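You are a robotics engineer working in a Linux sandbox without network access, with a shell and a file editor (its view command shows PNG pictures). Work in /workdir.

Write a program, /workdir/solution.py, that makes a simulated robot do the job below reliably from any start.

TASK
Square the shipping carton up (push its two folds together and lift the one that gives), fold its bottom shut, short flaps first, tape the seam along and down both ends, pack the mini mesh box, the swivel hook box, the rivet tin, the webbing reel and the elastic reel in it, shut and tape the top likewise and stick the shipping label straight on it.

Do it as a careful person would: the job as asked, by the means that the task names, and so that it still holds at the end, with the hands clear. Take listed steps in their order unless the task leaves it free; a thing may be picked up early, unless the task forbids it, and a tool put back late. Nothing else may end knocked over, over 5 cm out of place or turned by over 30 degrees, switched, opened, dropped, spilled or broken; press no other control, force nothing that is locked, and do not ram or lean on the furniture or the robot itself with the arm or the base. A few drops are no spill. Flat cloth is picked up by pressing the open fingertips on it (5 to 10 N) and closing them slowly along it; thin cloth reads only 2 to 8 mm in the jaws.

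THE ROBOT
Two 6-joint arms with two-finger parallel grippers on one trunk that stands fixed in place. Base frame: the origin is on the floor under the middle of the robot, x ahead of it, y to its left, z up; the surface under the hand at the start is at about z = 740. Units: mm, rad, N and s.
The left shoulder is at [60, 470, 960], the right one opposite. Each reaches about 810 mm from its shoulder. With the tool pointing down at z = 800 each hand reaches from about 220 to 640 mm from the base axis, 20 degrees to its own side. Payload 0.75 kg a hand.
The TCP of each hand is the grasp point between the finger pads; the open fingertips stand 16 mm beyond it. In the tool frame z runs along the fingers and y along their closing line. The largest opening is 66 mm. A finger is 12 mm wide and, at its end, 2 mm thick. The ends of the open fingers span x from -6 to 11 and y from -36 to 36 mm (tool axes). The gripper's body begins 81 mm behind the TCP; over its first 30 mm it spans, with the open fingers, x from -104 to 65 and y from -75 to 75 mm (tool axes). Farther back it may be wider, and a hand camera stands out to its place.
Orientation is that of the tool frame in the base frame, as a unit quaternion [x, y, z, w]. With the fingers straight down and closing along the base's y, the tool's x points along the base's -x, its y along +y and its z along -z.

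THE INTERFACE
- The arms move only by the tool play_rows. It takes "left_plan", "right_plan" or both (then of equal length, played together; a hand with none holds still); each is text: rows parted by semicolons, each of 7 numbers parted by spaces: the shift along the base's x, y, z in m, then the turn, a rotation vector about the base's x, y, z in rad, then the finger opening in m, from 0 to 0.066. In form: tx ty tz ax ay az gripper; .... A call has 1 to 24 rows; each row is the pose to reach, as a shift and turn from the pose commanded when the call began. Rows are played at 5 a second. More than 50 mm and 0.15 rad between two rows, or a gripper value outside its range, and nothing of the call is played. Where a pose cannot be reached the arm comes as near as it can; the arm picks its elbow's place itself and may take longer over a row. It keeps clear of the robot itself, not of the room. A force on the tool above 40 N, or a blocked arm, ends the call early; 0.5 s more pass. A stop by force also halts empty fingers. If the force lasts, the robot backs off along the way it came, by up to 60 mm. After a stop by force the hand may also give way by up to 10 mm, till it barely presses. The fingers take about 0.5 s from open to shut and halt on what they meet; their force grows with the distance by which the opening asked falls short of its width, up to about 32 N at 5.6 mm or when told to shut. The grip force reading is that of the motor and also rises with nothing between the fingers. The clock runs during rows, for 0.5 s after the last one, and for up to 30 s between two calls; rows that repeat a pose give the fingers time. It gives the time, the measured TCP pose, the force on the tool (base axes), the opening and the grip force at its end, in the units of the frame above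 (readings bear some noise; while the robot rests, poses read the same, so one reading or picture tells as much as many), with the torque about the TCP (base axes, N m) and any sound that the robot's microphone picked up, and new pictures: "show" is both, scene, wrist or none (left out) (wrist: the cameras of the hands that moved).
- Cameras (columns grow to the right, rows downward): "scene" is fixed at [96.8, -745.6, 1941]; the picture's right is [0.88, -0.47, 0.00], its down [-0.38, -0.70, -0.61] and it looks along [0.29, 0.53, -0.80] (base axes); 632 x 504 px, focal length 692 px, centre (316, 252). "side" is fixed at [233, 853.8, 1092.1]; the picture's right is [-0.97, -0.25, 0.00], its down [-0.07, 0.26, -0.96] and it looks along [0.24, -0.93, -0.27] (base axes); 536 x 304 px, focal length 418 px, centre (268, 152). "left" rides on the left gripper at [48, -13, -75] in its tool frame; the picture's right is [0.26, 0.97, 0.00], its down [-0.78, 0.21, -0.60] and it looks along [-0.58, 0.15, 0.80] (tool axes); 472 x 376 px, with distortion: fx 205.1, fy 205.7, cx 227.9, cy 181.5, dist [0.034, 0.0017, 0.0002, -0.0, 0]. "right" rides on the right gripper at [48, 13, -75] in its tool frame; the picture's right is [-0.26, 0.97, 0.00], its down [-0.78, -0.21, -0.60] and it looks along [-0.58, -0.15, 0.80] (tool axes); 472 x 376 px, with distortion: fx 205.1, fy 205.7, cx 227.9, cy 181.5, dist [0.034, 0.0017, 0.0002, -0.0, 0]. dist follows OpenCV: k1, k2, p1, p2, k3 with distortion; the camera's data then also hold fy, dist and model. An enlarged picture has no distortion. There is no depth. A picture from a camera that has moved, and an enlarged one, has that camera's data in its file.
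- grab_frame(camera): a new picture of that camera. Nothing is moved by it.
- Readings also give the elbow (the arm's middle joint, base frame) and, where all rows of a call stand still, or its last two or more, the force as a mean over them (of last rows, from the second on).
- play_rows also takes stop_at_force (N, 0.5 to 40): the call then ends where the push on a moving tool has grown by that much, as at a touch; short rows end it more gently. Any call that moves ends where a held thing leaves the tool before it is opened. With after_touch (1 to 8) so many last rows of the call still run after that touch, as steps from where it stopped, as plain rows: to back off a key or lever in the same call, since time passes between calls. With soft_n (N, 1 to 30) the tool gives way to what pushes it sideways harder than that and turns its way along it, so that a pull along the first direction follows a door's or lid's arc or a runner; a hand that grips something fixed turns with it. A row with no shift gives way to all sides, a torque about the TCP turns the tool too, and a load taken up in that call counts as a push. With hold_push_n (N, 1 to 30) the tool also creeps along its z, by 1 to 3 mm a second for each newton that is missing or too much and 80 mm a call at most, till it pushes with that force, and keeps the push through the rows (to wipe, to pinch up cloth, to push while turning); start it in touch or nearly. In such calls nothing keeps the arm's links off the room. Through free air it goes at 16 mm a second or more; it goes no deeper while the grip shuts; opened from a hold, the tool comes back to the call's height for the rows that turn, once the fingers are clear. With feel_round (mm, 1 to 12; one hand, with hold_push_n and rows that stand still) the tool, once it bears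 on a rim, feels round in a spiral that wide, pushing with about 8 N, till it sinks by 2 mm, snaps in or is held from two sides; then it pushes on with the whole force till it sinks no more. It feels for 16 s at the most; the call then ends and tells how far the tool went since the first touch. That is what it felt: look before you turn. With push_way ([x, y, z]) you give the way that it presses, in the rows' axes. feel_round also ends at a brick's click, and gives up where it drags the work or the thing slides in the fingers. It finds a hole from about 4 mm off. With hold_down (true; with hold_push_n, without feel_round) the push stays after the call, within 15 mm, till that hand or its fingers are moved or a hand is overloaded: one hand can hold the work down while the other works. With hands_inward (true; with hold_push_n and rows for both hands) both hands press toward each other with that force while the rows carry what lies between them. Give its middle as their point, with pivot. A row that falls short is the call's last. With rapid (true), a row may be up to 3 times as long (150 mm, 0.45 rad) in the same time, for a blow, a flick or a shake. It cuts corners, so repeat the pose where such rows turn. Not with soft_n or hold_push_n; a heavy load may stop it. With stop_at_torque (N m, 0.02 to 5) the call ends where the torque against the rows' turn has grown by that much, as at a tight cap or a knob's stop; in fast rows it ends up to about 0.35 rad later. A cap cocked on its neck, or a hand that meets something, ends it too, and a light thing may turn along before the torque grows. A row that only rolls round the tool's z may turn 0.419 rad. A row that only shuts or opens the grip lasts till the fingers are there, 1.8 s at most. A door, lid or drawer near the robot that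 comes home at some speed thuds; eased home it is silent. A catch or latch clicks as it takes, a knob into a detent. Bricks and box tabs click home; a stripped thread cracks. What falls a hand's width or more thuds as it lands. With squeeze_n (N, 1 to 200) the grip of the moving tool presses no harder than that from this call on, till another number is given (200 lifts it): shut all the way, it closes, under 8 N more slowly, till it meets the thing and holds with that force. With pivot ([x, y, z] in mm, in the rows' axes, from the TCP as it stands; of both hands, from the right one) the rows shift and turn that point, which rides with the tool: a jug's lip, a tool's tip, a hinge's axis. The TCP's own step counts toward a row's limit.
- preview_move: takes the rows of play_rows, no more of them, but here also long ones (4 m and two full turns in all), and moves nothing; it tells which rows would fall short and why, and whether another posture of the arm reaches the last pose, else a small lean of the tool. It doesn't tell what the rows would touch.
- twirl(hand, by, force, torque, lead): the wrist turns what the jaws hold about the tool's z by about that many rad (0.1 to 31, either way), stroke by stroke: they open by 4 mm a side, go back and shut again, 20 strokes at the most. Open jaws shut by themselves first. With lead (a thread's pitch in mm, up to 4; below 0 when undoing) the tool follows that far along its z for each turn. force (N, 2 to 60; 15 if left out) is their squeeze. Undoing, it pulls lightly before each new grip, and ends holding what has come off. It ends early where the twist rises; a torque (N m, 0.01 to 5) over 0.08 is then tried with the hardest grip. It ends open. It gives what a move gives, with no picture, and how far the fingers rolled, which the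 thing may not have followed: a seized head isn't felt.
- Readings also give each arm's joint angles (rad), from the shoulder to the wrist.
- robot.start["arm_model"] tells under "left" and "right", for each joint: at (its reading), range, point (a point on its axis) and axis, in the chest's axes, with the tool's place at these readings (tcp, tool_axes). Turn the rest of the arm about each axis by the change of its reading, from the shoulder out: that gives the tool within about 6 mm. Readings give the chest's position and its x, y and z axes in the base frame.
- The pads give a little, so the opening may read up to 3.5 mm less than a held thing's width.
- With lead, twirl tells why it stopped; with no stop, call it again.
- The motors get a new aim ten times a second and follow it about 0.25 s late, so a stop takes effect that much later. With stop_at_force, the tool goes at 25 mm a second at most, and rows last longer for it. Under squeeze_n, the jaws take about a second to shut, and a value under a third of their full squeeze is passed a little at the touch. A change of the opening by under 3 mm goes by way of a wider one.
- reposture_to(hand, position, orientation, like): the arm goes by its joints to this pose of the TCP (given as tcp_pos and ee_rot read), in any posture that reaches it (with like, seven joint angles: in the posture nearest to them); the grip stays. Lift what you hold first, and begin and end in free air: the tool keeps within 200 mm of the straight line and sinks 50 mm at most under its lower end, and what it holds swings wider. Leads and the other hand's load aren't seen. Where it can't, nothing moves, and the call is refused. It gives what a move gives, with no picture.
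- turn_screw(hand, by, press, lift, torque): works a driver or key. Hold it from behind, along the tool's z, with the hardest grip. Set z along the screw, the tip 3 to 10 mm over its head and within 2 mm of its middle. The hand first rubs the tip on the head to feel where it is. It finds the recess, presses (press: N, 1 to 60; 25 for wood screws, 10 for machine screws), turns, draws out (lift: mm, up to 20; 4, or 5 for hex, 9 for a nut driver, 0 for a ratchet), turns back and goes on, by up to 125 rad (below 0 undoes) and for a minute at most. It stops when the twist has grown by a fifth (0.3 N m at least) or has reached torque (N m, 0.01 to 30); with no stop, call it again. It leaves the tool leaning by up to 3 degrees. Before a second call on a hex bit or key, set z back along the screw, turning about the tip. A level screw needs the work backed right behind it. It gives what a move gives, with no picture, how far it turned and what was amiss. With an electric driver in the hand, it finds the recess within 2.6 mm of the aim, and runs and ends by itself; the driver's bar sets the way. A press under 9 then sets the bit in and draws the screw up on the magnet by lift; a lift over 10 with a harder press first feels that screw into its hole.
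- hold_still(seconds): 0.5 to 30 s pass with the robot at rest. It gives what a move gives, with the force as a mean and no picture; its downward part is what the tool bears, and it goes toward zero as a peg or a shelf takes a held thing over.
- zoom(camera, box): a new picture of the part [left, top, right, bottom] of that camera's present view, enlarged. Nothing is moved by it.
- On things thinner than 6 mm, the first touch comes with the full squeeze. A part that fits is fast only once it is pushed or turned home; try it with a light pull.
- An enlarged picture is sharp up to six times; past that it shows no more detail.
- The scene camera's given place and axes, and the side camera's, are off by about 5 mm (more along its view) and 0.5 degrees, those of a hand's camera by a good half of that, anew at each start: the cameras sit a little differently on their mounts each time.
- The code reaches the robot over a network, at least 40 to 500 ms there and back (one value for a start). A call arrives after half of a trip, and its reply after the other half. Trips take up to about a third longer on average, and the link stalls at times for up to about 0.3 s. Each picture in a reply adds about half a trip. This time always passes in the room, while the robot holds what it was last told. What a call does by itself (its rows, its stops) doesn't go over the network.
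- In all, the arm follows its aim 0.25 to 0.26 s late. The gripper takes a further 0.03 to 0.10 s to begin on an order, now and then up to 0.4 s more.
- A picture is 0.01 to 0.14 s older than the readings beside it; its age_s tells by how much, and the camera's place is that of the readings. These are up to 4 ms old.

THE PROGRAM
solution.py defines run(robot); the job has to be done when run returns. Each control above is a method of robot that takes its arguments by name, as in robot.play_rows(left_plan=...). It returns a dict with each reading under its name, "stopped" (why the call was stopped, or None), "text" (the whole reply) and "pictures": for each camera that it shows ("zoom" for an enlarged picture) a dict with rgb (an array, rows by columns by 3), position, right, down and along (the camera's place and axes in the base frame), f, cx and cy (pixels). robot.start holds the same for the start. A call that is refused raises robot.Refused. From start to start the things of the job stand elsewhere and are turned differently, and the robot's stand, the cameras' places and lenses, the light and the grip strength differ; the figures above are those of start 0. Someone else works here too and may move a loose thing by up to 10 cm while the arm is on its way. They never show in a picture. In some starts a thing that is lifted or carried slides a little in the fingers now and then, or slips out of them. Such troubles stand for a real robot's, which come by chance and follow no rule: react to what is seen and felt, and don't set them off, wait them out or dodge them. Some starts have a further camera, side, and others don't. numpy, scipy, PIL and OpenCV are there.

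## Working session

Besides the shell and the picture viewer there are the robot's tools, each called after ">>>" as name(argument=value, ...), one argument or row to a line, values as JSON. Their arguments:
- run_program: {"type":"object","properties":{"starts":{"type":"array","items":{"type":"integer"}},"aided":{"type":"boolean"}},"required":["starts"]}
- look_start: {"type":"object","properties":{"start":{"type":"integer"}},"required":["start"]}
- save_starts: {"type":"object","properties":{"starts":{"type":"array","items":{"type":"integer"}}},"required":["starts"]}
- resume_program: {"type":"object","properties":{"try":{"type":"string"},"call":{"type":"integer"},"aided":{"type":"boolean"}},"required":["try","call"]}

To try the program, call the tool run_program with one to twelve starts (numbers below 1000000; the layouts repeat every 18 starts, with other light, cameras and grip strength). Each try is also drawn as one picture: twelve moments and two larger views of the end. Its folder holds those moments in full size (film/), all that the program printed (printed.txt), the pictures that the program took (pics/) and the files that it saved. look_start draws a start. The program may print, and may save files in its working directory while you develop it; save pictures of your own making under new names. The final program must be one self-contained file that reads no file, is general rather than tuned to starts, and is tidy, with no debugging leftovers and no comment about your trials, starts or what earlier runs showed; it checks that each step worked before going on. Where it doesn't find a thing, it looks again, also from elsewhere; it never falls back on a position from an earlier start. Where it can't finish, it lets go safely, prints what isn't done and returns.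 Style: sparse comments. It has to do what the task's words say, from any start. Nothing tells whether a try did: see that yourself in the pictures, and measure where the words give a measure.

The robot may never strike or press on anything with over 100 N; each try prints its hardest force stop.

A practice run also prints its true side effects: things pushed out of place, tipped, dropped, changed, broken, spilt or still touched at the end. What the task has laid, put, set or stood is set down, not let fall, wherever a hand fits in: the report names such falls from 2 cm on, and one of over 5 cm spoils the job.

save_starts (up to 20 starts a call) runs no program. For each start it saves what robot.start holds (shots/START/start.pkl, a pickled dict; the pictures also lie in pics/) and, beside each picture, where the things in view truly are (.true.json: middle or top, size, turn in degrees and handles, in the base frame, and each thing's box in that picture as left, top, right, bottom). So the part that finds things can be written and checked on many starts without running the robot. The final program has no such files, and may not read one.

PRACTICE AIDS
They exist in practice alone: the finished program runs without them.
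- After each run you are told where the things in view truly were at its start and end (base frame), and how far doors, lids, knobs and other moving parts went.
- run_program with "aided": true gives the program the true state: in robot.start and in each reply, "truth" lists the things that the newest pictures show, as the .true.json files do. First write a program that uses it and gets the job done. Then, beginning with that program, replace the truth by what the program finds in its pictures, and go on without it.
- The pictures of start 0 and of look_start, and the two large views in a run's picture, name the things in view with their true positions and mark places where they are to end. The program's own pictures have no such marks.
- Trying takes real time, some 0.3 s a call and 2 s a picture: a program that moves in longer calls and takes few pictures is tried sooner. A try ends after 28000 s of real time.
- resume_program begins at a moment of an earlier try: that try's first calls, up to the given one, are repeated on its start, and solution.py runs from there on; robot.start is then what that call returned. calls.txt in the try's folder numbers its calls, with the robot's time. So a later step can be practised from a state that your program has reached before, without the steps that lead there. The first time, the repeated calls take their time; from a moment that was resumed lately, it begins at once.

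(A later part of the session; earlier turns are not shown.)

>>> run_program(
  starts=[113,107,108,111,102,106],
  aided=true,
)

```text
start 113: the program ran to its end; ended at 432 s after 275 calls; force stops 0; side effects: picking tray was pushed out of place; order carton back bottom is still touched; order carton front bottom is still touched; picture: runs/097_start113/film.png
truly, at the start (base frame, mm): shipping carton middle [315.0, -4.0, 742.0], turned -85.0 degrees; mini mesh box middle [648.0, 250.0, 762.0], turned -86.0 degrees; shipping carton inside top [270.0, -8.0, 828.0], turned -85.0 degrees; swivel hook box middle [560.0, 290.0, 757.0], turned -86.0 degrees; rivet tin middle [567.0, 188.0, 756.0], turned -86.0 degrees; webbing reel middle [473.0, 289.0, 759.0], turned -86.0 degrees; elastic reel middle [479.0, 189.0, 765.0], turned -86.0 degrees; shipping label middle [706.0, -410.0, 815.0], turned -89.0 degrees; navy mesh sample middle [359.0, 605.0, 757.0]; shipping carton back bottom flap middle [236.0, -182.0, 752.0], turned to 0.0 degrees (shut 90.0, open 0.0); shipping carton back wall middle [329.0, -174.0, 752.0], turned to 178.0 degrees (shut 90.0, open 0.0); shipping carton front bottom flap middle [221.0, -12.0, 742.0], turned to 0.0 degrees (shut 90.0, open 0.0); shipping carton left bottom flap middle [222.0, 23.0, 749.0], turned to 0.0 degrees (shut 90.0, open 0.0); shipping carton left wall middle [312.0, 31.0, 749.0], turned to 2.0 degrees (shut 90.0, open 0.0); shipping carton right bottom flap middle [242.0, -216.0, 745.0], turned to -0.0 degrees (shut 90.0, open 0.0); shipping carton right wall middle [332.0, -209.0, 745.0], turned to 2.0 degrees (shut 90.0, open 0.0)
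truly, at the end (base frame, mm): shipping carton middle [313.0, -87.0, 876.0], turned -30.0 degrees; mini mesh box middle [569.0, 371.0, 762.0], turned -86.0 degrees; shipping carton inside top [357.0, -12.0, 921.0], turned -30.0 degrees; swivel hook box middle [482.0, 411.0, 757.0], turned -86.0 degrees; rivet tin middle [488.0, 309.0, 756.0], turned -87.0 degrees; webbing reel middle [395.0, 410.0, 759.0], turned -86.0 degrees; elastic reel middle [401.0, 311.0, 765.0], turned -86.0 degrees; shipping label middle [706.0, -410.0, 815.0], turned -89.0 degrees; shipping carton back bottom flap middle [384.0, 23.0, 928.0], turned to 89.1 degrees (shut 90.0, open 0.0); shipping carton front bottom flap middle [335.0, -49.0, 927.0], turned to 90.0 degrees (shut 90.0, open 0.0); shipping carton left bottom flap middle [291.0, 25.0, 923.0], turned to 89.8 degrees (shut 90.0, open 0.0); shipping carton right bottom flap middle [428.0, -52.0, 923.0], turned to 89.8 degrees (shut 90.0, open 0.0); shipping carton back wall middle [406.0, 60.0, 876.0], turned to 92.2 degrees (shut 90.0, open 0.0); shipping carton left wall middle [254.0, 48.0, 876.0], turned to 87.8 degrees (shut 90.0, open 0.0); shipping carton right wall middle [465.0, -75.0, 876.0], turned to 87.8 degrees (shut 90.0, open 0.0); shipping carton back top flap middle [406.0, 60.0, 783.0], turned to 0.2 degrees (shut 90.0, open 0.0)
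truly, parts that move: shipping carton back bottom flap turns from 90 (shut) to 0 (open) degrees: 0 at the start, -1.4 to 89.5 on the way, 89.1 at the end; shipping carton back wall turns from 90 (shut) to 0 (open) degrees: 178 at the start, 45 to 178 on the way, 92.2 at the end; shipping carton front bottom flap turns from 90 (shut) to 0 (open) degrees: 0 at the start, -1.4 to 90.3 on the way, 90 at the end; shipping carton left bottom flap turns from 90 (shut) to 0 (open) degrees: 0 at the start, 0 to 146.4 on the way, 89.8 at the end; shipping carton left wall turns from 90 (shut) to 0 (open) degrees: 2 at the start, 2 to 135 on the way, 87.8 at the end; shipping carton right bottom flap turns from 90 (shut) to 0 (open) degrees: -0 at the start, -0 to 142.7 on the way, 89.8 at the end; shipping carton right wall turns from 90 (shut) to 0 (open) degrees: 2 at the start, 2 to 135 on the way, 87.8 at the end; shipping carton right top flap turns from 90 (shut) to 0 (open) degrees: -0 at the start, -0 to -0 on the way, -0 at the end

start 107: the program ran to its end; ended at 921 s after 605 calls; force stops 1, the hardest at 49 N; side effects: picking tray was pushed out of place; picture: runs/097_start107/film.png
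truly, at the start (base frame, mm): shipping carton middle [396.0, 5.0, 742.0], turned -87.0 degrees; mini mesh box middle [341.0, 398.0, 762.0], turned 13.0 degrees; shipping carton inside top [351.0, 2.0, 828.0], turned -87.0 degrees; swivel hook box middle [316.0, 305.0, 757.0], turned 13.0 degrees; rivet tin middle [415.0, 328.0, 756.0], turned 13.0 degrees; webbing reel middle [331.0, 219.0, 759.0], turned 13.0 degrees; elastic reel middle [428.0, 241.0, 765.0], turned 13.0 degrees; shipping label middle [649.0, -408.0, 815.0], turned -82.0 degrees; shipping carton back bottom flap middle [311.0, -170.0, 752.0], turned to 0.0 degrees (shut 90.0, open 0.0); shipping carton back wall middle [405.0, -165.0, 752.0], turned to 178.0 degrees (shut 90.0, open 0.0); shipping carton front bottom flap middle [302.0, 0.0, 742.0], turned to 0.0 degrees (shut 90.0, open 0.0); shipping carton left bottom flap middle [304.0, 35.0, 749.0], turned to 0.0 degrees (shut 90.0, open 0.0); shipping carton left wall middle [394.0, 40.0, 749.0], turned to 2.0 degrees (shut 90.0, open 0.0); shipping carton back top flap middle [499.0, -160.0, 752.0], turned to 0.0 degrees (shut 90.0, open 0.0); shipping carton front top flap middle [490.0, 10.0, 742.0], turned to 0.0 degrees (shut 90.0, open 0.0); shipping carton left top flap middle [484.0, 45.0, 749.0], turned to 0.0 degrees (shut 90.0, open 0.0)
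truly, at the end (base frame, mm): shipping carton middle [303.0, -77.0, 792.0], turned 145.0 degrees; mini mesh box middle [352.0, -5.0, 761.0], turned -125.0 degrees; shipping carton inside top [352.0, -6.0, 748.0], turned 145.0 degrees; swivel hook box middle [277.0, 30.0, 760.0], turned -120.0 degrees; rivet tin middle [413.0, -63.0, 759.0], turned -100.0 degrees; webbing reel middle [331.0, -36.0, 794.0], turned -87.0 degrees; elastic reel middle [373.0, 11.0, 800.0], turned -102.0 degrees; shipping label middle [649.0, -408.0, 815.0], turned -82.0 degrees; shipping carton front top flap middle [286.0, -102.0, 875.0], turned to -42.8 degrees (shut 90.0, open 0.0); shipping carton back top flap middle [416.0, 91.0, 875.0], turned to -42.4 degrees (shut 90.0, open 0.0); shipping carton right top flap middle [287.0, 40.0, 843.0], turned to 84.4 degrees (shut 90.0, open 0.0); shipping carton left top flap middle [416.0, -51.0, 842.0], turned to 85.7 degrees (shut 90.0, open 0.0); shipping carton right wall middle [251.0, 64.0, 792.0], turned to 89.0 degrees (shut 90.0, open 0.0); shipping carton back wall middle [400.0, 67.0, 792.0], turned to 91.0 degrees (shut 90.0, open 0.0); shipping carton left wall middle [452.0, -75.0, 792.0], turned to 89.0 degrees (shut 90.0, open 0.0); shipping carton right bottom flap middle [287.0, 40.0, 745.0], turned to 89.7 degrees (shut 90.0, open 0.0)
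truly, parts that move: shipping carton back bottom flap turns from 90 (shut) to 0 (open) degrees: 0 at the start, -1.5 to 90.3 on the way, 90 at the end; shipping carton back wall turns from 90 (shut) to 0 (open) degrees: 178 at the start, 45 to 178 on the way, 91 at the end; shipping carton front bottom flap turns from 90 (shut) to 0 (open) degrees: 0 at the start, -1.4 to 90.3 on the way, 90 at the end; shipping carton left bottom flap turns from 90 (shut) to 0 (open) degrees: 0 at the start, 0 to 147.8 on the way, 89.7 at the end; shipping carton left wall turns from 90 (shut) to 0 (open) degrees: 2 at the start, 2 to 135 on the way, 89 at the end; shipping carton back top flap turns from 90 (shut) to 0 (open) degrees: 0 at the start, -75.5 to 1.6 on the way, -42.4 at the end; shipping carton front top flap turns from 90 (shut) to 0 (open) degrees: 0 at the start, -76.1 to 3.7 on the way, -42.8 at the end; shipping carton left top flap turns from 90 (shut) to 0 (open) degrees: 0 at the start, 0 to 141.3 on the way, 85.7 at the end

start 108: the program ran to its end; ended at 1088 s after 625 calls; force stops 0; side effects: picking tray was pushed out of place; picture: runs/097_start108/film.png
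truly, at the start (base frame, mm): shipping carton middle [445.0, -60.0, 742.0], turned -84.0 degrees; mini mesh box middle [599.0, 241.0, 762.0], turned -106.0 degrees; shipping carton inside top [400.0, -65.0, 828.0], turned -84.0 degrees; swivel hook box middle [529.0, 308.0, 757.0], turned -106.0 degrees; rivet tin middle [502.0, 210.0, 756.0], turned -106.0 degrees; webbing reel middle [447.0, 336.0, 759.0], turned -106.0 degrees; elastic reel middle [420.0, 240.0, 765.0], turned -106.0 degrees; shipping label middle [636.0, -415.0, 815.0], turned -95.0 degrees; navy mesh sample middle [359.0, 605.0, 757.0]; shipping carton left bottom flap middle [351.0, -35.0, 749.0], turned to 0.0 degrees (shut 90.0, open 0.0); shipping carton front bottom flap middle [351.0, -70.0, 742.0], turned to 0.0 degrees (shut 90.0, open 0.0); shipping carton left wall middle [441.0, -25.0, 749.0], turned to 2.0 degrees (shut 90.0, open 0.0); shipping carton back bottom flap middle [370.0, -239.0, 752.0], turned to 0.0 degrees (shut 90.0, open 0.0); shipping carton back wall middle [463.0, -229.0, 752.0], turned to 178.0 degrees (shut 90.0, open 0.0); shipping carton right bottom flap middle [378.0, -274.0, 745.0], turned to -0.0 degrees (shut 90.0, open 0.0); shipping carton left top flap middle [530.0, -16.0, 749.0], turned to 0.0 degrees (shut 90.0, open 0.0)
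truly, at the end (base frame, mm): shipping carton middle [302.0, -75.0, 792.0], turned 143.0 degrees; mini mesh box middle [356.0, -2.0, 761.0], turned 53.0 degrees; shipping carton inside top [354.0, -6.0, 748.0], turned 143.0 degrees; swivel hook box middle [279.0, 35.0, 760.0], turned 58.0 degrees; rivet tin middle [414.0, -60.0, 759.0], turned 144.0 degrees; webbing reel middle [337.0, -33.0, 794.0], turned 121.0 degrees; elastic reel middle [376.0, 16.0, 800.0], turned 143.0 degrees; shipping label middle [636.0, -415.0, 815.0], turned -95.0 degrees; shipping carton front top flap middle [284.0, -99.0, 874.0], turned to -44.2 degrees (shut 90.0, open 0.0); shipping carton back top flap middle [419.0, 90.0, 875.0], turned to -42.7 degrees (shut 90.0, open 0.0); shipping carton right top flap middle [290.0, 44.0, 843.0], turned to 84.5 degrees (shut 90.0, open 0.0); shipping carton left top flap middle [414.0, -53.0, 843.0], turned to 84.9 degrees (shut 90.0, open 0.0); shipping carton right wall middle [255.0, 69.0, 792.0], turned to 87.9 degrees (shut 90.0, open 0.0); shipping carton back wall middle [402.0, 67.0, 792.0], turned to 92.1 degrees (shut 90.0, open 0.0); shipping carton left wall middle [449.0, -78.0, 792.0], turned to 87.9 degrees (shut 90.0, open 0.0); shipping carton right bottom flap middle [290.0, 44.0, 745.0], turned to 89.7 degrees (shut 90.0, open 0.0)
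truly, parts that move: shipping carton left bottom flap turns from 90 (shut) to 0 (open) degrees: 0 at the start, 0 to 145 on the way, 89.7 at the end; shipping carton front bottom flap turns from 90 (shut) to 0 (open) degrees: 0 at the start, -1.4 to 90.3 on the way, 90 at the end; shipping carton left wall turns from 90 (shut) to 0 (open) degrees: 2 at the start, 2 to 135 on the way, 87.9 at the end; shipping carton back bottom flap turns from 90 (shut) to 0 (open) degrees: 0 at the start, -1.5 to 90.3 on the way, 90 at the end; shipping carton back wall turns from 90 (shut) to 0 (open) degrees: 178 at the start, 45 to 178 on the way, 92.1 at the end; shipping carton right bottom flap turns from 90 (shut) to 0 (open) degrees: -0 at the start, -0 to 143.1 on the way, 89.7 at the end; shipping carton left top flap turns from 90 (shut) to 0 (open) degrees: 0 at the start, 0 to 140.1 on the way, 84.9 at the end; shipping carton back top flap turns from 90 (shut) to 0 (open) degrees: 0 at the start, -75.8 to 2.4 on the way, -42.7 at the end

start 111: the program ran to its end; ended at 465 s after 240 calls; force stops 0; side effects: picking tray was pushed out of place; picture: runs/097_start111/film.png
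truly, at the start (base frame, mm): shipping carton middle [484.0, -4.0, 742.0], turned -120.0 degrees; mini mesh box middle [550.0, 313.0, 762.0], turned 96.0 degrees; shipping carton inside top [445.0, 18.0, 828.0], turned -120.0 degrees; swivel hook box middle [639.0, 277.0, 757.0], turned 96.0 degrees; rivet tin middle [629.0, 379.0, 756.0], turned 96.0 degrees; webbing reel middle [726.0, 281.0, 759.0], turned 96.0 degrees; elastic reel middle [716.0, 381.0, 765.0], turned 96.0 degrees; shipping label middle [697.0, -387.0, 815.0], turned -78.0 degrees; shipping carton back bottom flap middle [319.0, -106.0, 752.0], turned to 0.0 degrees (shut 90.0, open 0.0); shipping carton right bottom flap middle [305.0, -138.0, 745.0], turned to -0.0 degrees (shut 90.0, open 0.0); shipping carton back wall middle [400.0, -152.0, 752.0], turned to 178.0 degrees (shut 90.0, open 0.0); shipping carton right wall middle [383.0, -183.0, 745.0], turned to 2.0 degrees (shut 90.0, open 0.0); shipping carton left bottom flap middle [423.0, 71.0, 749.0], turned to 0.0 degrees (shut 90.0, open 0.0); shipping carton front bottom flap middle [402.0, 42.0, 742.0], turned to 0.0 degrees (shut 90.0, open 0.0); shipping carton back top flap middle [482.0, -198.0, 752.0], turned to 0.0 degrees (shut 90.0, open 0.0); shipping carton right top flap middle [461.0, -227.0, 745.0], turned to -0.0 degrees (shut 90.0, open 0.0)
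truly, at the end (base frame, mm): shipping carton middle [375.0, -127.0, 876.0], turned -23.0 degrees; mini mesh box middle [397.0, 371.0, 762.0], turned 97.0 degrees; shipping carton inside top [409.0, -47.0, 921.0], turned -23.0 degrees; swivel hook box middle [487.0, 336.0, 757.0], turned 97.0 degrees; rivet tin middle [475.0, 437.0, 756.0], turned 97.0 degrees; webbing reel middle [574.0, 342.0, 759.0], turned 97.0 degrees; elastic reel middle [562.0, 441.0, 765.0], turned 97.0 degrees; shipping label middle [697.0, -387.0, 815.0], turned -78.0 degrees; shipping carton left bottom flap middle [280.0, 7.0, 966.0], turned to 0.0 degrees (shut 90.0, open 0.0); shipping carton left wall middle [280.0, 7.0, 876.0], turned to 102.2 degrees (shut 90.0, open 0.0); shipping carton back bottom flap middle [409.0, 44.0, 970.0], turned to 0.0 degrees (shut 90.0, open 0.0); shipping carton front bottom flap middle [375.0, -126.0, 970.0], turned to 0.1 degrees (shut 90.0, open 0.0); shipping carton left top flap middle [280.0, 7.0, 787.0], turned to 0.0 degrees (shut 90.0, open 0.0); shipping carton back wall middle [409.0, 44.0, 876.0], turned to 77.8 degrees (shut 90.0, open 0.0); shipping carton back top flap middle [409.0, 44.0, 783.0], turned to 0.1 degrees (shut 90.0, open 0.0); shipping carton right bottom flap middle [504.0, -90.0, 966.0], turned to -0.0 degrees (shut 90.0, open 0.0)
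truly, parts that move: shipping carton back bottom flap turns from 90 (shut) to 0 (open) degrees: 0 at the start, 0 to 0 on the way, 0 at the end; shipping carton right bottom flap turns from 90 (shut) to 0 (open) degrees: -0 at the start, -0 to -0 on the way, -0 at the end; shipping carton back wall turns from 90 (shut) to 0 (open) degrees: 178 at the start, 45 to 178 on the way, 77.8 at the end; shipping carton right wall turns from 90 (shut) to 0 (open) degrees: 2 at the start, 2 to 135 on the way, 102.2 at the end; shipping carton left bottom flap turns from 90 (shut) to 0 (open) degrees: 0 at the start, 0 to 0 on the way, 0 at the end; shipping carton front bottom flap turns from 90 (shut) to 0 (open) degrees: 0 at the start, 0 to 0.1 on the way, 0.1 at the end; shipping carton back top flap turns from 90 (shut) to 0 (open) degrees: 0 at the start, -0.4 to 0.2 on the way, 0.1 at the end; shipping carton right top flap turns from 90 (shut) to 0 (open) degrees: -0 at the start, -0 to -0 on the way, -0 at the end

start 102: the program ran to its end; ended at 971 s after 614 calls; force stops 0; side effects: picking tray was pushed out of place; picture: runs/097_start102/film.png
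truly, at the start (base frame, mm): shipping carton middle [395.0, 143.0, 742.0], turned -76.0 degrees; mini mesh box middle [673.0, 500.0, 762.0], turned 6.0 degrees; shipping carton inside top [352.0, 132.0, 828.0], turned -76.0 degrees; swivel hook box middle [637.0, 411.0, 757.0], turned 6.0 degrees; rivet tin middle [739.0, 421.0, 756.0], turned 6.0 degrees; webbing reel middle [641.0, 324.0, 759.0], turned 6.0 degrees; elastic reel middle [740.0, 334.0, 765.0], turned 6.0 degrees; shipping label middle [640.0, -303.0, 815.0], turned -93.0 degrees; shipping carton back bottom flap middle [346.0, -45.0, 752.0], turned to 0.0 degrees (shut 90.0, open 0.0); shipping carton right bottom flap middle [358.0, -78.0, 745.0], turned to -0.0 degrees (shut 90.0, open 0.0); shipping carton back wall middle [437.0, -22.0, 752.0], turned to 178.0 degrees (shut 90.0, open 0.0); shipping carton right wall middle [445.0, -56.0, 745.0], turned to 2.0 degrees (shut 90.0, open 0.0); shipping carton front bottom flap middle [304.0, 120.0, 742.0], turned to 0.0 degrees (shut 90.0, open 0.0); shipping carton back top flap middle [528.0, 1.0, 752.0], turned to 0.0 degrees (shut 90.0, open 0.0); shipping carton right top flap middle [532.0, -34.0, 745.0], turned to -0.0 degrees (shut 90.0, open 0.0); shipping carton left bottom flap middle [299.0, 155.0, 749.0], turned to 0.0 degrees (shut 90.0, open 0.0)
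truly, at the end (base frame, mm): shipping carton middle [302.0, -73.0, 792.0], turned 146.0 degrees; mini mesh box middle [349.0, -1.0, 761.0], turned -123.0 degrees; shipping carton inside top [350.0, 0.0, 748.0], turned 146.0 degrees; swivel hook box middle [271.0, 35.0, 760.0], turned -118.0 degrees; rivet tin middle [416.0, -55.0, 759.0], turned -133.0 degrees; webbing reel middle [337.0, -32.0, 794.0], turned -100.0 degrees; elastic reel middle [365.0, 22.0, 800.0], turned -98.0 degrees; shipping label middle [640.0, -303.0, 815.0], turned -93.0 degrees; shipping carton front top flap middle [285.0, -97.0, 875.0], turned to -42.6 degrees (shut 90.0, open 0.0); shipping carton back top flap middle [412.0, 97.0, 876.0], turned to -41.0 degrees (shut 90.0, open 0.0); shipping carton right top flap middle [284.0, 45.0, 843.0], turned to 84.4 degrees (shut 90.0, open 0.0); shipping carton left top flap middle [414.0, -44.0, 843.0], turned to 85.2 degrees (shut 90.0, open 0.0); shipping carton right wall middle [248.0, 68.0, 792.0], turned to 89.1 degrees (shut 90.0, open 0.0); shipping carton back wall middle [396.0, 73.0, 792.0], turned to 90.9 degrees (shut 90.0, open 0.0); shipping carton left wall middle [450.0, -67.0, 792.0], turned to 89.1 degrees (shut 90.0, open 0.0); shipping carton right bottom flap middle [284.0, 44.0, 745.0], turned to 89.7 degrees (shut 90.0, open 0.0)
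truly, parts that move: shipping carton back bottom flap turns from 90 (shut) to 0 (open) degrees: 0 at the start, -1.4 to 90.3 on the way, 90 at the end; shipping carton right bottom flap turns from 90 (shut) to 0 (open) degrees: -0 at the start, -0 to 141.4 on the way, 89.7 at the end; shipping carton back wall turns from 90 (shut) to 0 (open) degrees: 178 at the start, 45 to 178 on the way, 90.9 at the end; shipping carton right wall turns from 90 (shut) to 0 (open) degrees: 2 at the start, 2 to 135 on the way, 89.1 at the end; shipping carton front bottom flap turns from 90 (shut) to 0 (open) degrees: 0 at the start, -1.4 to 90.3 on the way, 90 at the end; shipping carton back top flap turns from 90 (shut) to 0 (open) degrees: 0 at the start, -73.4 to 1.7 on the way, -41 at the end; shipping carton right top flap turns from 90 (shut) to 0 (open) degrees: -0 at the start, -0 to 139.3 on the way, 84.4 at the end; shipping carton left bottom flap turns from 90 (shut) to 0 (open) degrees: 0 at the start, 0 to 145.9 on the way, 89.7 at the end

start 106: the program ran to its end; ended at 977 s after 611 calls; force stops 0; side effects: picking tray was pushed out of place; picture: runs/097_start106/film.png
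truly, at the start (base frame, mm): shipping carton middle [477.0, -42.0, 742.0], turned -83.0 degrees; mini mesh box middle [524.0, 330.0, 762.0], turned -2.0 degrees; shipping carton inside top [433.0, -47.0, 828.0], turned -83.0 degrees; swivel hook box middle [476.0, 246.0, 757.0], turned -2.0 degrees; rivet tin middle [578.0, 243.0, 756.0], turned -2.0 degrees; webbing reel middle [468.0, 160.0, 759.0], turned -2.0 degrees; elastic reel middle [568.0, 156.0, 765.0], turned -2.0 degrees; shipping label middle [709.0, -440.0, 815.0], turned -115.0 degrees; shipping carton back bottom flap middle [405.0, -222.0, 752.0], turned to 0.0 degrees (shut 90.0, open 0.0); shipping carton front bottom flap middle [384.0, -53.0, 742.0], turned to 0.0 degrees (shut 90.0, open 0.0); shipping carton left bottom flap middle [384.0, -18.0, 749.0], turned to 0.0 degrees (shut 90.0, open 0.0); shipping carton right bottom flap middle [413.0, -256.0, 745.0], turned to -0.0 degrees (shut 90.0, open 0.0); shipping carton back wall middle [498.0, -211.0, 752.0], turned to 178.0 degrees (shut 90.0, open 0.0); shipping carton left wall middle [473.0, -7.0, 749.0], turned to 2.0 degrees (shut 90.0, open 0.0); shipping carton right wall middle [502.0, -246.0, 745.0], turned to 2.0 degrees (shut 90.0, open 0.0); picking tray middle [521.0, 240.0, 746.0], turned -2.0 degrees
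truly, at the end (base frame, mm): shipping carton middle [299.0, -72.0, 792.0], turned 144.0 degrees; mini mesh box middle [350.0, -1.0, 761.0], turned -125.0 degrees; shipping carton inside top [350.0, -2.0, 748.0], turned 144.0 degrees; swivel hook box middle [272.0, 36.0, 760.0], turned -120.0 degrees; rivet tin middle [411.0, -56.0, 759.0], turned -129.0 degrees; webbing reel middle [336.0, -31.0, 794.0], turned -95.0 degrees; elastic reel middle [369.0, 23.0, 800.0], turned -103.0 degrees; shipping label middle [709.0, -440.0, 815.0], turned -115.0 degrees; shipping carton front top flap middle [282.0, -96.0, 875.0], turned to -42.3 degrees (shut 90.0, open 0.0); shipping carton back top flap middle [414.0, 95.0, 875.0], turned to -42.2 degrees (shut 90.0, open 0.0); shipping carton right top flap middle [285.0, 47.0, 843.0], turned to 84.5 degrees (shut 90.0, open 0.0); shipping carton left top flap middle [411.0, -48.0, 843.0], turned to 84.5 degrees (shut 90.0, open 0.0); shipping carton right wall middle [249.0, 71.0, 792.0], turned to 88.1 degrees (shut 90.0, open 0.0); shipping carton back wall middle [397.0, 72.0, 792.0], turned to 91.9 degrees (shut 90.0, open 0.0); shipping carton left wall middle [447.0, -72.0, 792.0], turned to 88.1 degrees (shut 90.0, open 0.0); shipping carton right bottom flap middle [285.0, 47.0, 745.0], turned to 89.7 degrees (shut 90.0, open 0.0)
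truly, parts that move: shipping carton back bottom flap turns from 90 (shut) to 0 (open) degrees: 0 at the start, -1.4 to 90.3 on the way, 90 at the end; shipping carton front bottom flap turns from 90 (shut) to 0 (open) degrees: 0 at the start, -1.4 to 90.3 on the way, 90 at the end; shipping carton left bottom flap turns from 90 (shut) to 0 (open) degrees: 0 at the start, 0 to 146.1 on the way, 89.7 at the end; shipping carton right bottom flap turns from 90 (shut) to 0 (open) degrees: -0 at the start, -0 to 139.5 on the way, 89.7 at the end; shipping carton back wall turns from 90 (shut) to 0 (open) degrees: 178 at the start, 45 to 178 on the way, 91.9 at the end; shipping carton left wall turns from 90 (shut) to 0 (open) degrees: 2 at the start, 2 to 135 on the way, 88.1 at the end; shipping carton right wall turns from 90 (shut) to 0 (open) degrees: 2 at the start, 2 to 135 on the way, 88.1 at the end; shipping carton left top flap turns from 90 (shut) to 0 (open) degrees: 0 at the start, 0 to 139.6 on the way, 84.5 at the end
```

```bash
cd /workdir; cat lg.sh; N=40 W=230 ./lg.sh 097 "^!!|STOP|Fail|lib.py|MARK 4 "; wc -l src/*.py
```

```text
#!/bin/bash
# lg.sh run [grep-pattern] [file]
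cd /workdir; for d in runs/$1*; do echo "== $d"; grep -E "${2:-.}" $d/${3:-log}.txt | sed -E 's/\. / /g; s/\.\]/]/g; s/\[ +/[/g; s/ +/ /g' | cut -c1-${W:-400} | tail -${N:-80}; done
== runs/097_start102
!! approach:1014 find flat carton left+right 0.89 at[395 143] err[-30.6 -8.3 0 ] 12.0
!! seek:992 find flat carton left 0.85 at[395 143] err[-28.6 -14.8 0 ] 12.2
!! drag_carton:1219 find flat carton left+right 0.95 at[368 133] err[26.8 -10.7 0 ] -24.9
MARK 4 t 243.1 real 331 cpu 13 C[320 -85 876] y-28 t90 W=88 
!! SLIP 434.8 take_gun:1644 the tape gun has slipped out of the hand stopped in row 12 (right hand): the held thing left the tool; the commanded pose is now the measured one
!! seek:992 find gun right 0.95 at[552 -344] err[3.1 -65.8 0 ] -21.8
!! see_gun:1661 find held gun left 0.91 roller[207 -0 30] err[-0 -9 -3] rot[0 -0 1] H[-202 33 -5] a38
!! see_gun:1661 find held gun left 0.84 roller[110 12 25] err[-3 -11 -5] rot[-4 -0 -1] H[-207 32 -5] a40
!! see_gun:1661 find held gun left 0.91 roller[64 3 16] err[-5 -8 -7] rot[-2 -0 -1] H[-216 33 -6] a41
== runs/097_start106
!! drag_carton:1219 find flat carton left+right 0.97 at[477 -42] err[-77 101.1 0 ] -4.4
!! seek:992 find tube right 0.76 at[394 -13] err[3.4 8 0 ] 1.3 v[91] true[93]
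MARK 4 t 250.5 real 339 cpu 13 C[315 -93 876] y-30 t90 W=91 
!! approach:1014 find gun right 0.96 at[605 -470] err[7.8 6.1 0 ] 0.8
!! see_gun:1661 find held gun left 0.92 roller[112 6 20] err[-3 -1 -6] rot[-2 -1 -1] H[-210 32 -3] a37
!! seek:992 find gun right 0.93 at[605 -477] err[7.6 6 0 ] 0.0
== runs/097_start107
STOP 91.3 stopped in row 4 (left hand): the force on the tool passed its limit at 49 N (the readings are from (array([352., 451., 760]), [-0.17, 0.35, 2.37, 0.76, 0.53, -0.62])
MARK 4 t 247.9 real 347 cpu 14 C[316 -92 876] y-30 t90 W=90 
== runs/097_start108
!! discover:1000 find flat carton left 0.96 at[445 -60] err[-13.3 -12.5 0 ] -1.1
MARK 4 t 287.0 real 359 cpu 15 C[319 -84 876] y-26 t90 W=87 
!! see_gun:1661 find held gun left 0.78 roller[55 -5 17] err[6 -4 2] rot[-1 -0 1] H[-198 32 4] a36
== runs/097_start111
!! see_carton:1337 find carton left+right FAIL 0.71 at[342 -47] err[20.3 26.7 0 ] 15.0 v[0 0 0 0 0 0] true[-13 0 0 -0 0 0]
!! seek_carton:1347 find carton left+right FAIL 0.61 at[342 -47] err[20.3 26.7 0 ] 15.0 v[0 0 0 0 0 0] true[-13 0 0 -0 0 0]
!! seek_carton:1347 find carton left+right FAIL 0.41 at[342 -47] err[20.3 26.7 0 ] 15.0 v[25 0 0 0 0 0] true[-13 0 0 -0 0 0]
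!! seek_carton:1347 find carton left+right FAIL 0.65 at[342 -47] err[20.3 26.7 0 ] 15.0 v[-25 0 0 0 0 0] true[-13 0 0 -0 0 0]
!! seek_carton:1347 find carton left+right FAIL 0.56 at[342 -47] err[20.3 26.7 0 ] 15.0 v[12 0 0 0 0 0] true[-13 0 0 -0 0 0]
MARK 4 t 295.5 real 370 cpu 20 C[295 -120 876] y-45 t90 W=103 
!! see_carton:1337 find carton left+right FAIL 0.62 at[395 -40] err[-32.9 20.3 0 ] -9.0 v[0 -1 -0 -2 -1 0] true[-11 0 0 -0 0 0]
!! seek_carton:1347 find carton left+right FAIL 0.61 at[395 -40] err[-32.9 20.3 0 ] -9.0 v[0 -1 -0 -2 -1 0] true[-11 0 0 -0 0 0]
!! seek_carton:1347 find carton left+right FAIL 0.46 at[395 -40] err[-32.9 20.3 0 ] -9.0 v[25 -1 -0 -2 -1 0] true[-11 0 0 -0 0 0]
!! see_carton:1337 find carton left+right FAIL 0.63 at[392 -42] err[-29.7 21.7 0 ] -7.0 v[0 0 0 -2 -1 -0] true[-12 0 0 -0 0 0]
!! seek_carton:1347 find carton left+right FAIL 0.63 at[392 -42] err[-29.7 21.7 0 ] -7.0 v[0 0 0 -2 -1 -0] true[-12 0 0 -0 0 0]
!! seek_carton:1347 find carton left+right FAIL 0.45 at[392 -42] err[-29.7 21.7 0 ] -7.0 v[25 0 0 -2 -1 -0] true[-12 0 0 -0 0 0]
lib.py", line 1358, in fold_short / lib.py", line 1383, in crack_short / lib.py", line 473, in swing / lib.Failed: the right hand cannot reach [546 -98 1005] / 
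== runs/097_start113
MARK 4 t 235.1 real 332 cpu 14 C[313 -96 876] y-30 t90 W=90 
!! see_gun:1661 find held gun left 0.79 roller[195 19 33] err[13 5 -1] rot[2 -0 5] H[-200 34 -2] a46
!! SLIP 432.4 stroke:1708 the tape gun has slipped out of the hand stopped in row 4 (right hand): the held thing left the tool; the commanded pose is now the measured one
lib.py", line 1553, in seal / lib.py", line 1708, in stroke / dj.py", line 66, in roll / lib.py", line 1670, in roll / lib.py", line 412, in go / dj.py", line 92, in move / lib.py", line 402, in move / dj.py", line 107, in play / 
  226 src/a_geom.py
  292 src/b_motion.py
  129 src/c_shapes.py
  296 src/d_sight.py
   84 src/e_find.py
  518 src/f_carton.py
  221 src/g_tape.py
  229 src/h_pack.py
   15 src/z_run.py
 2010 total
```

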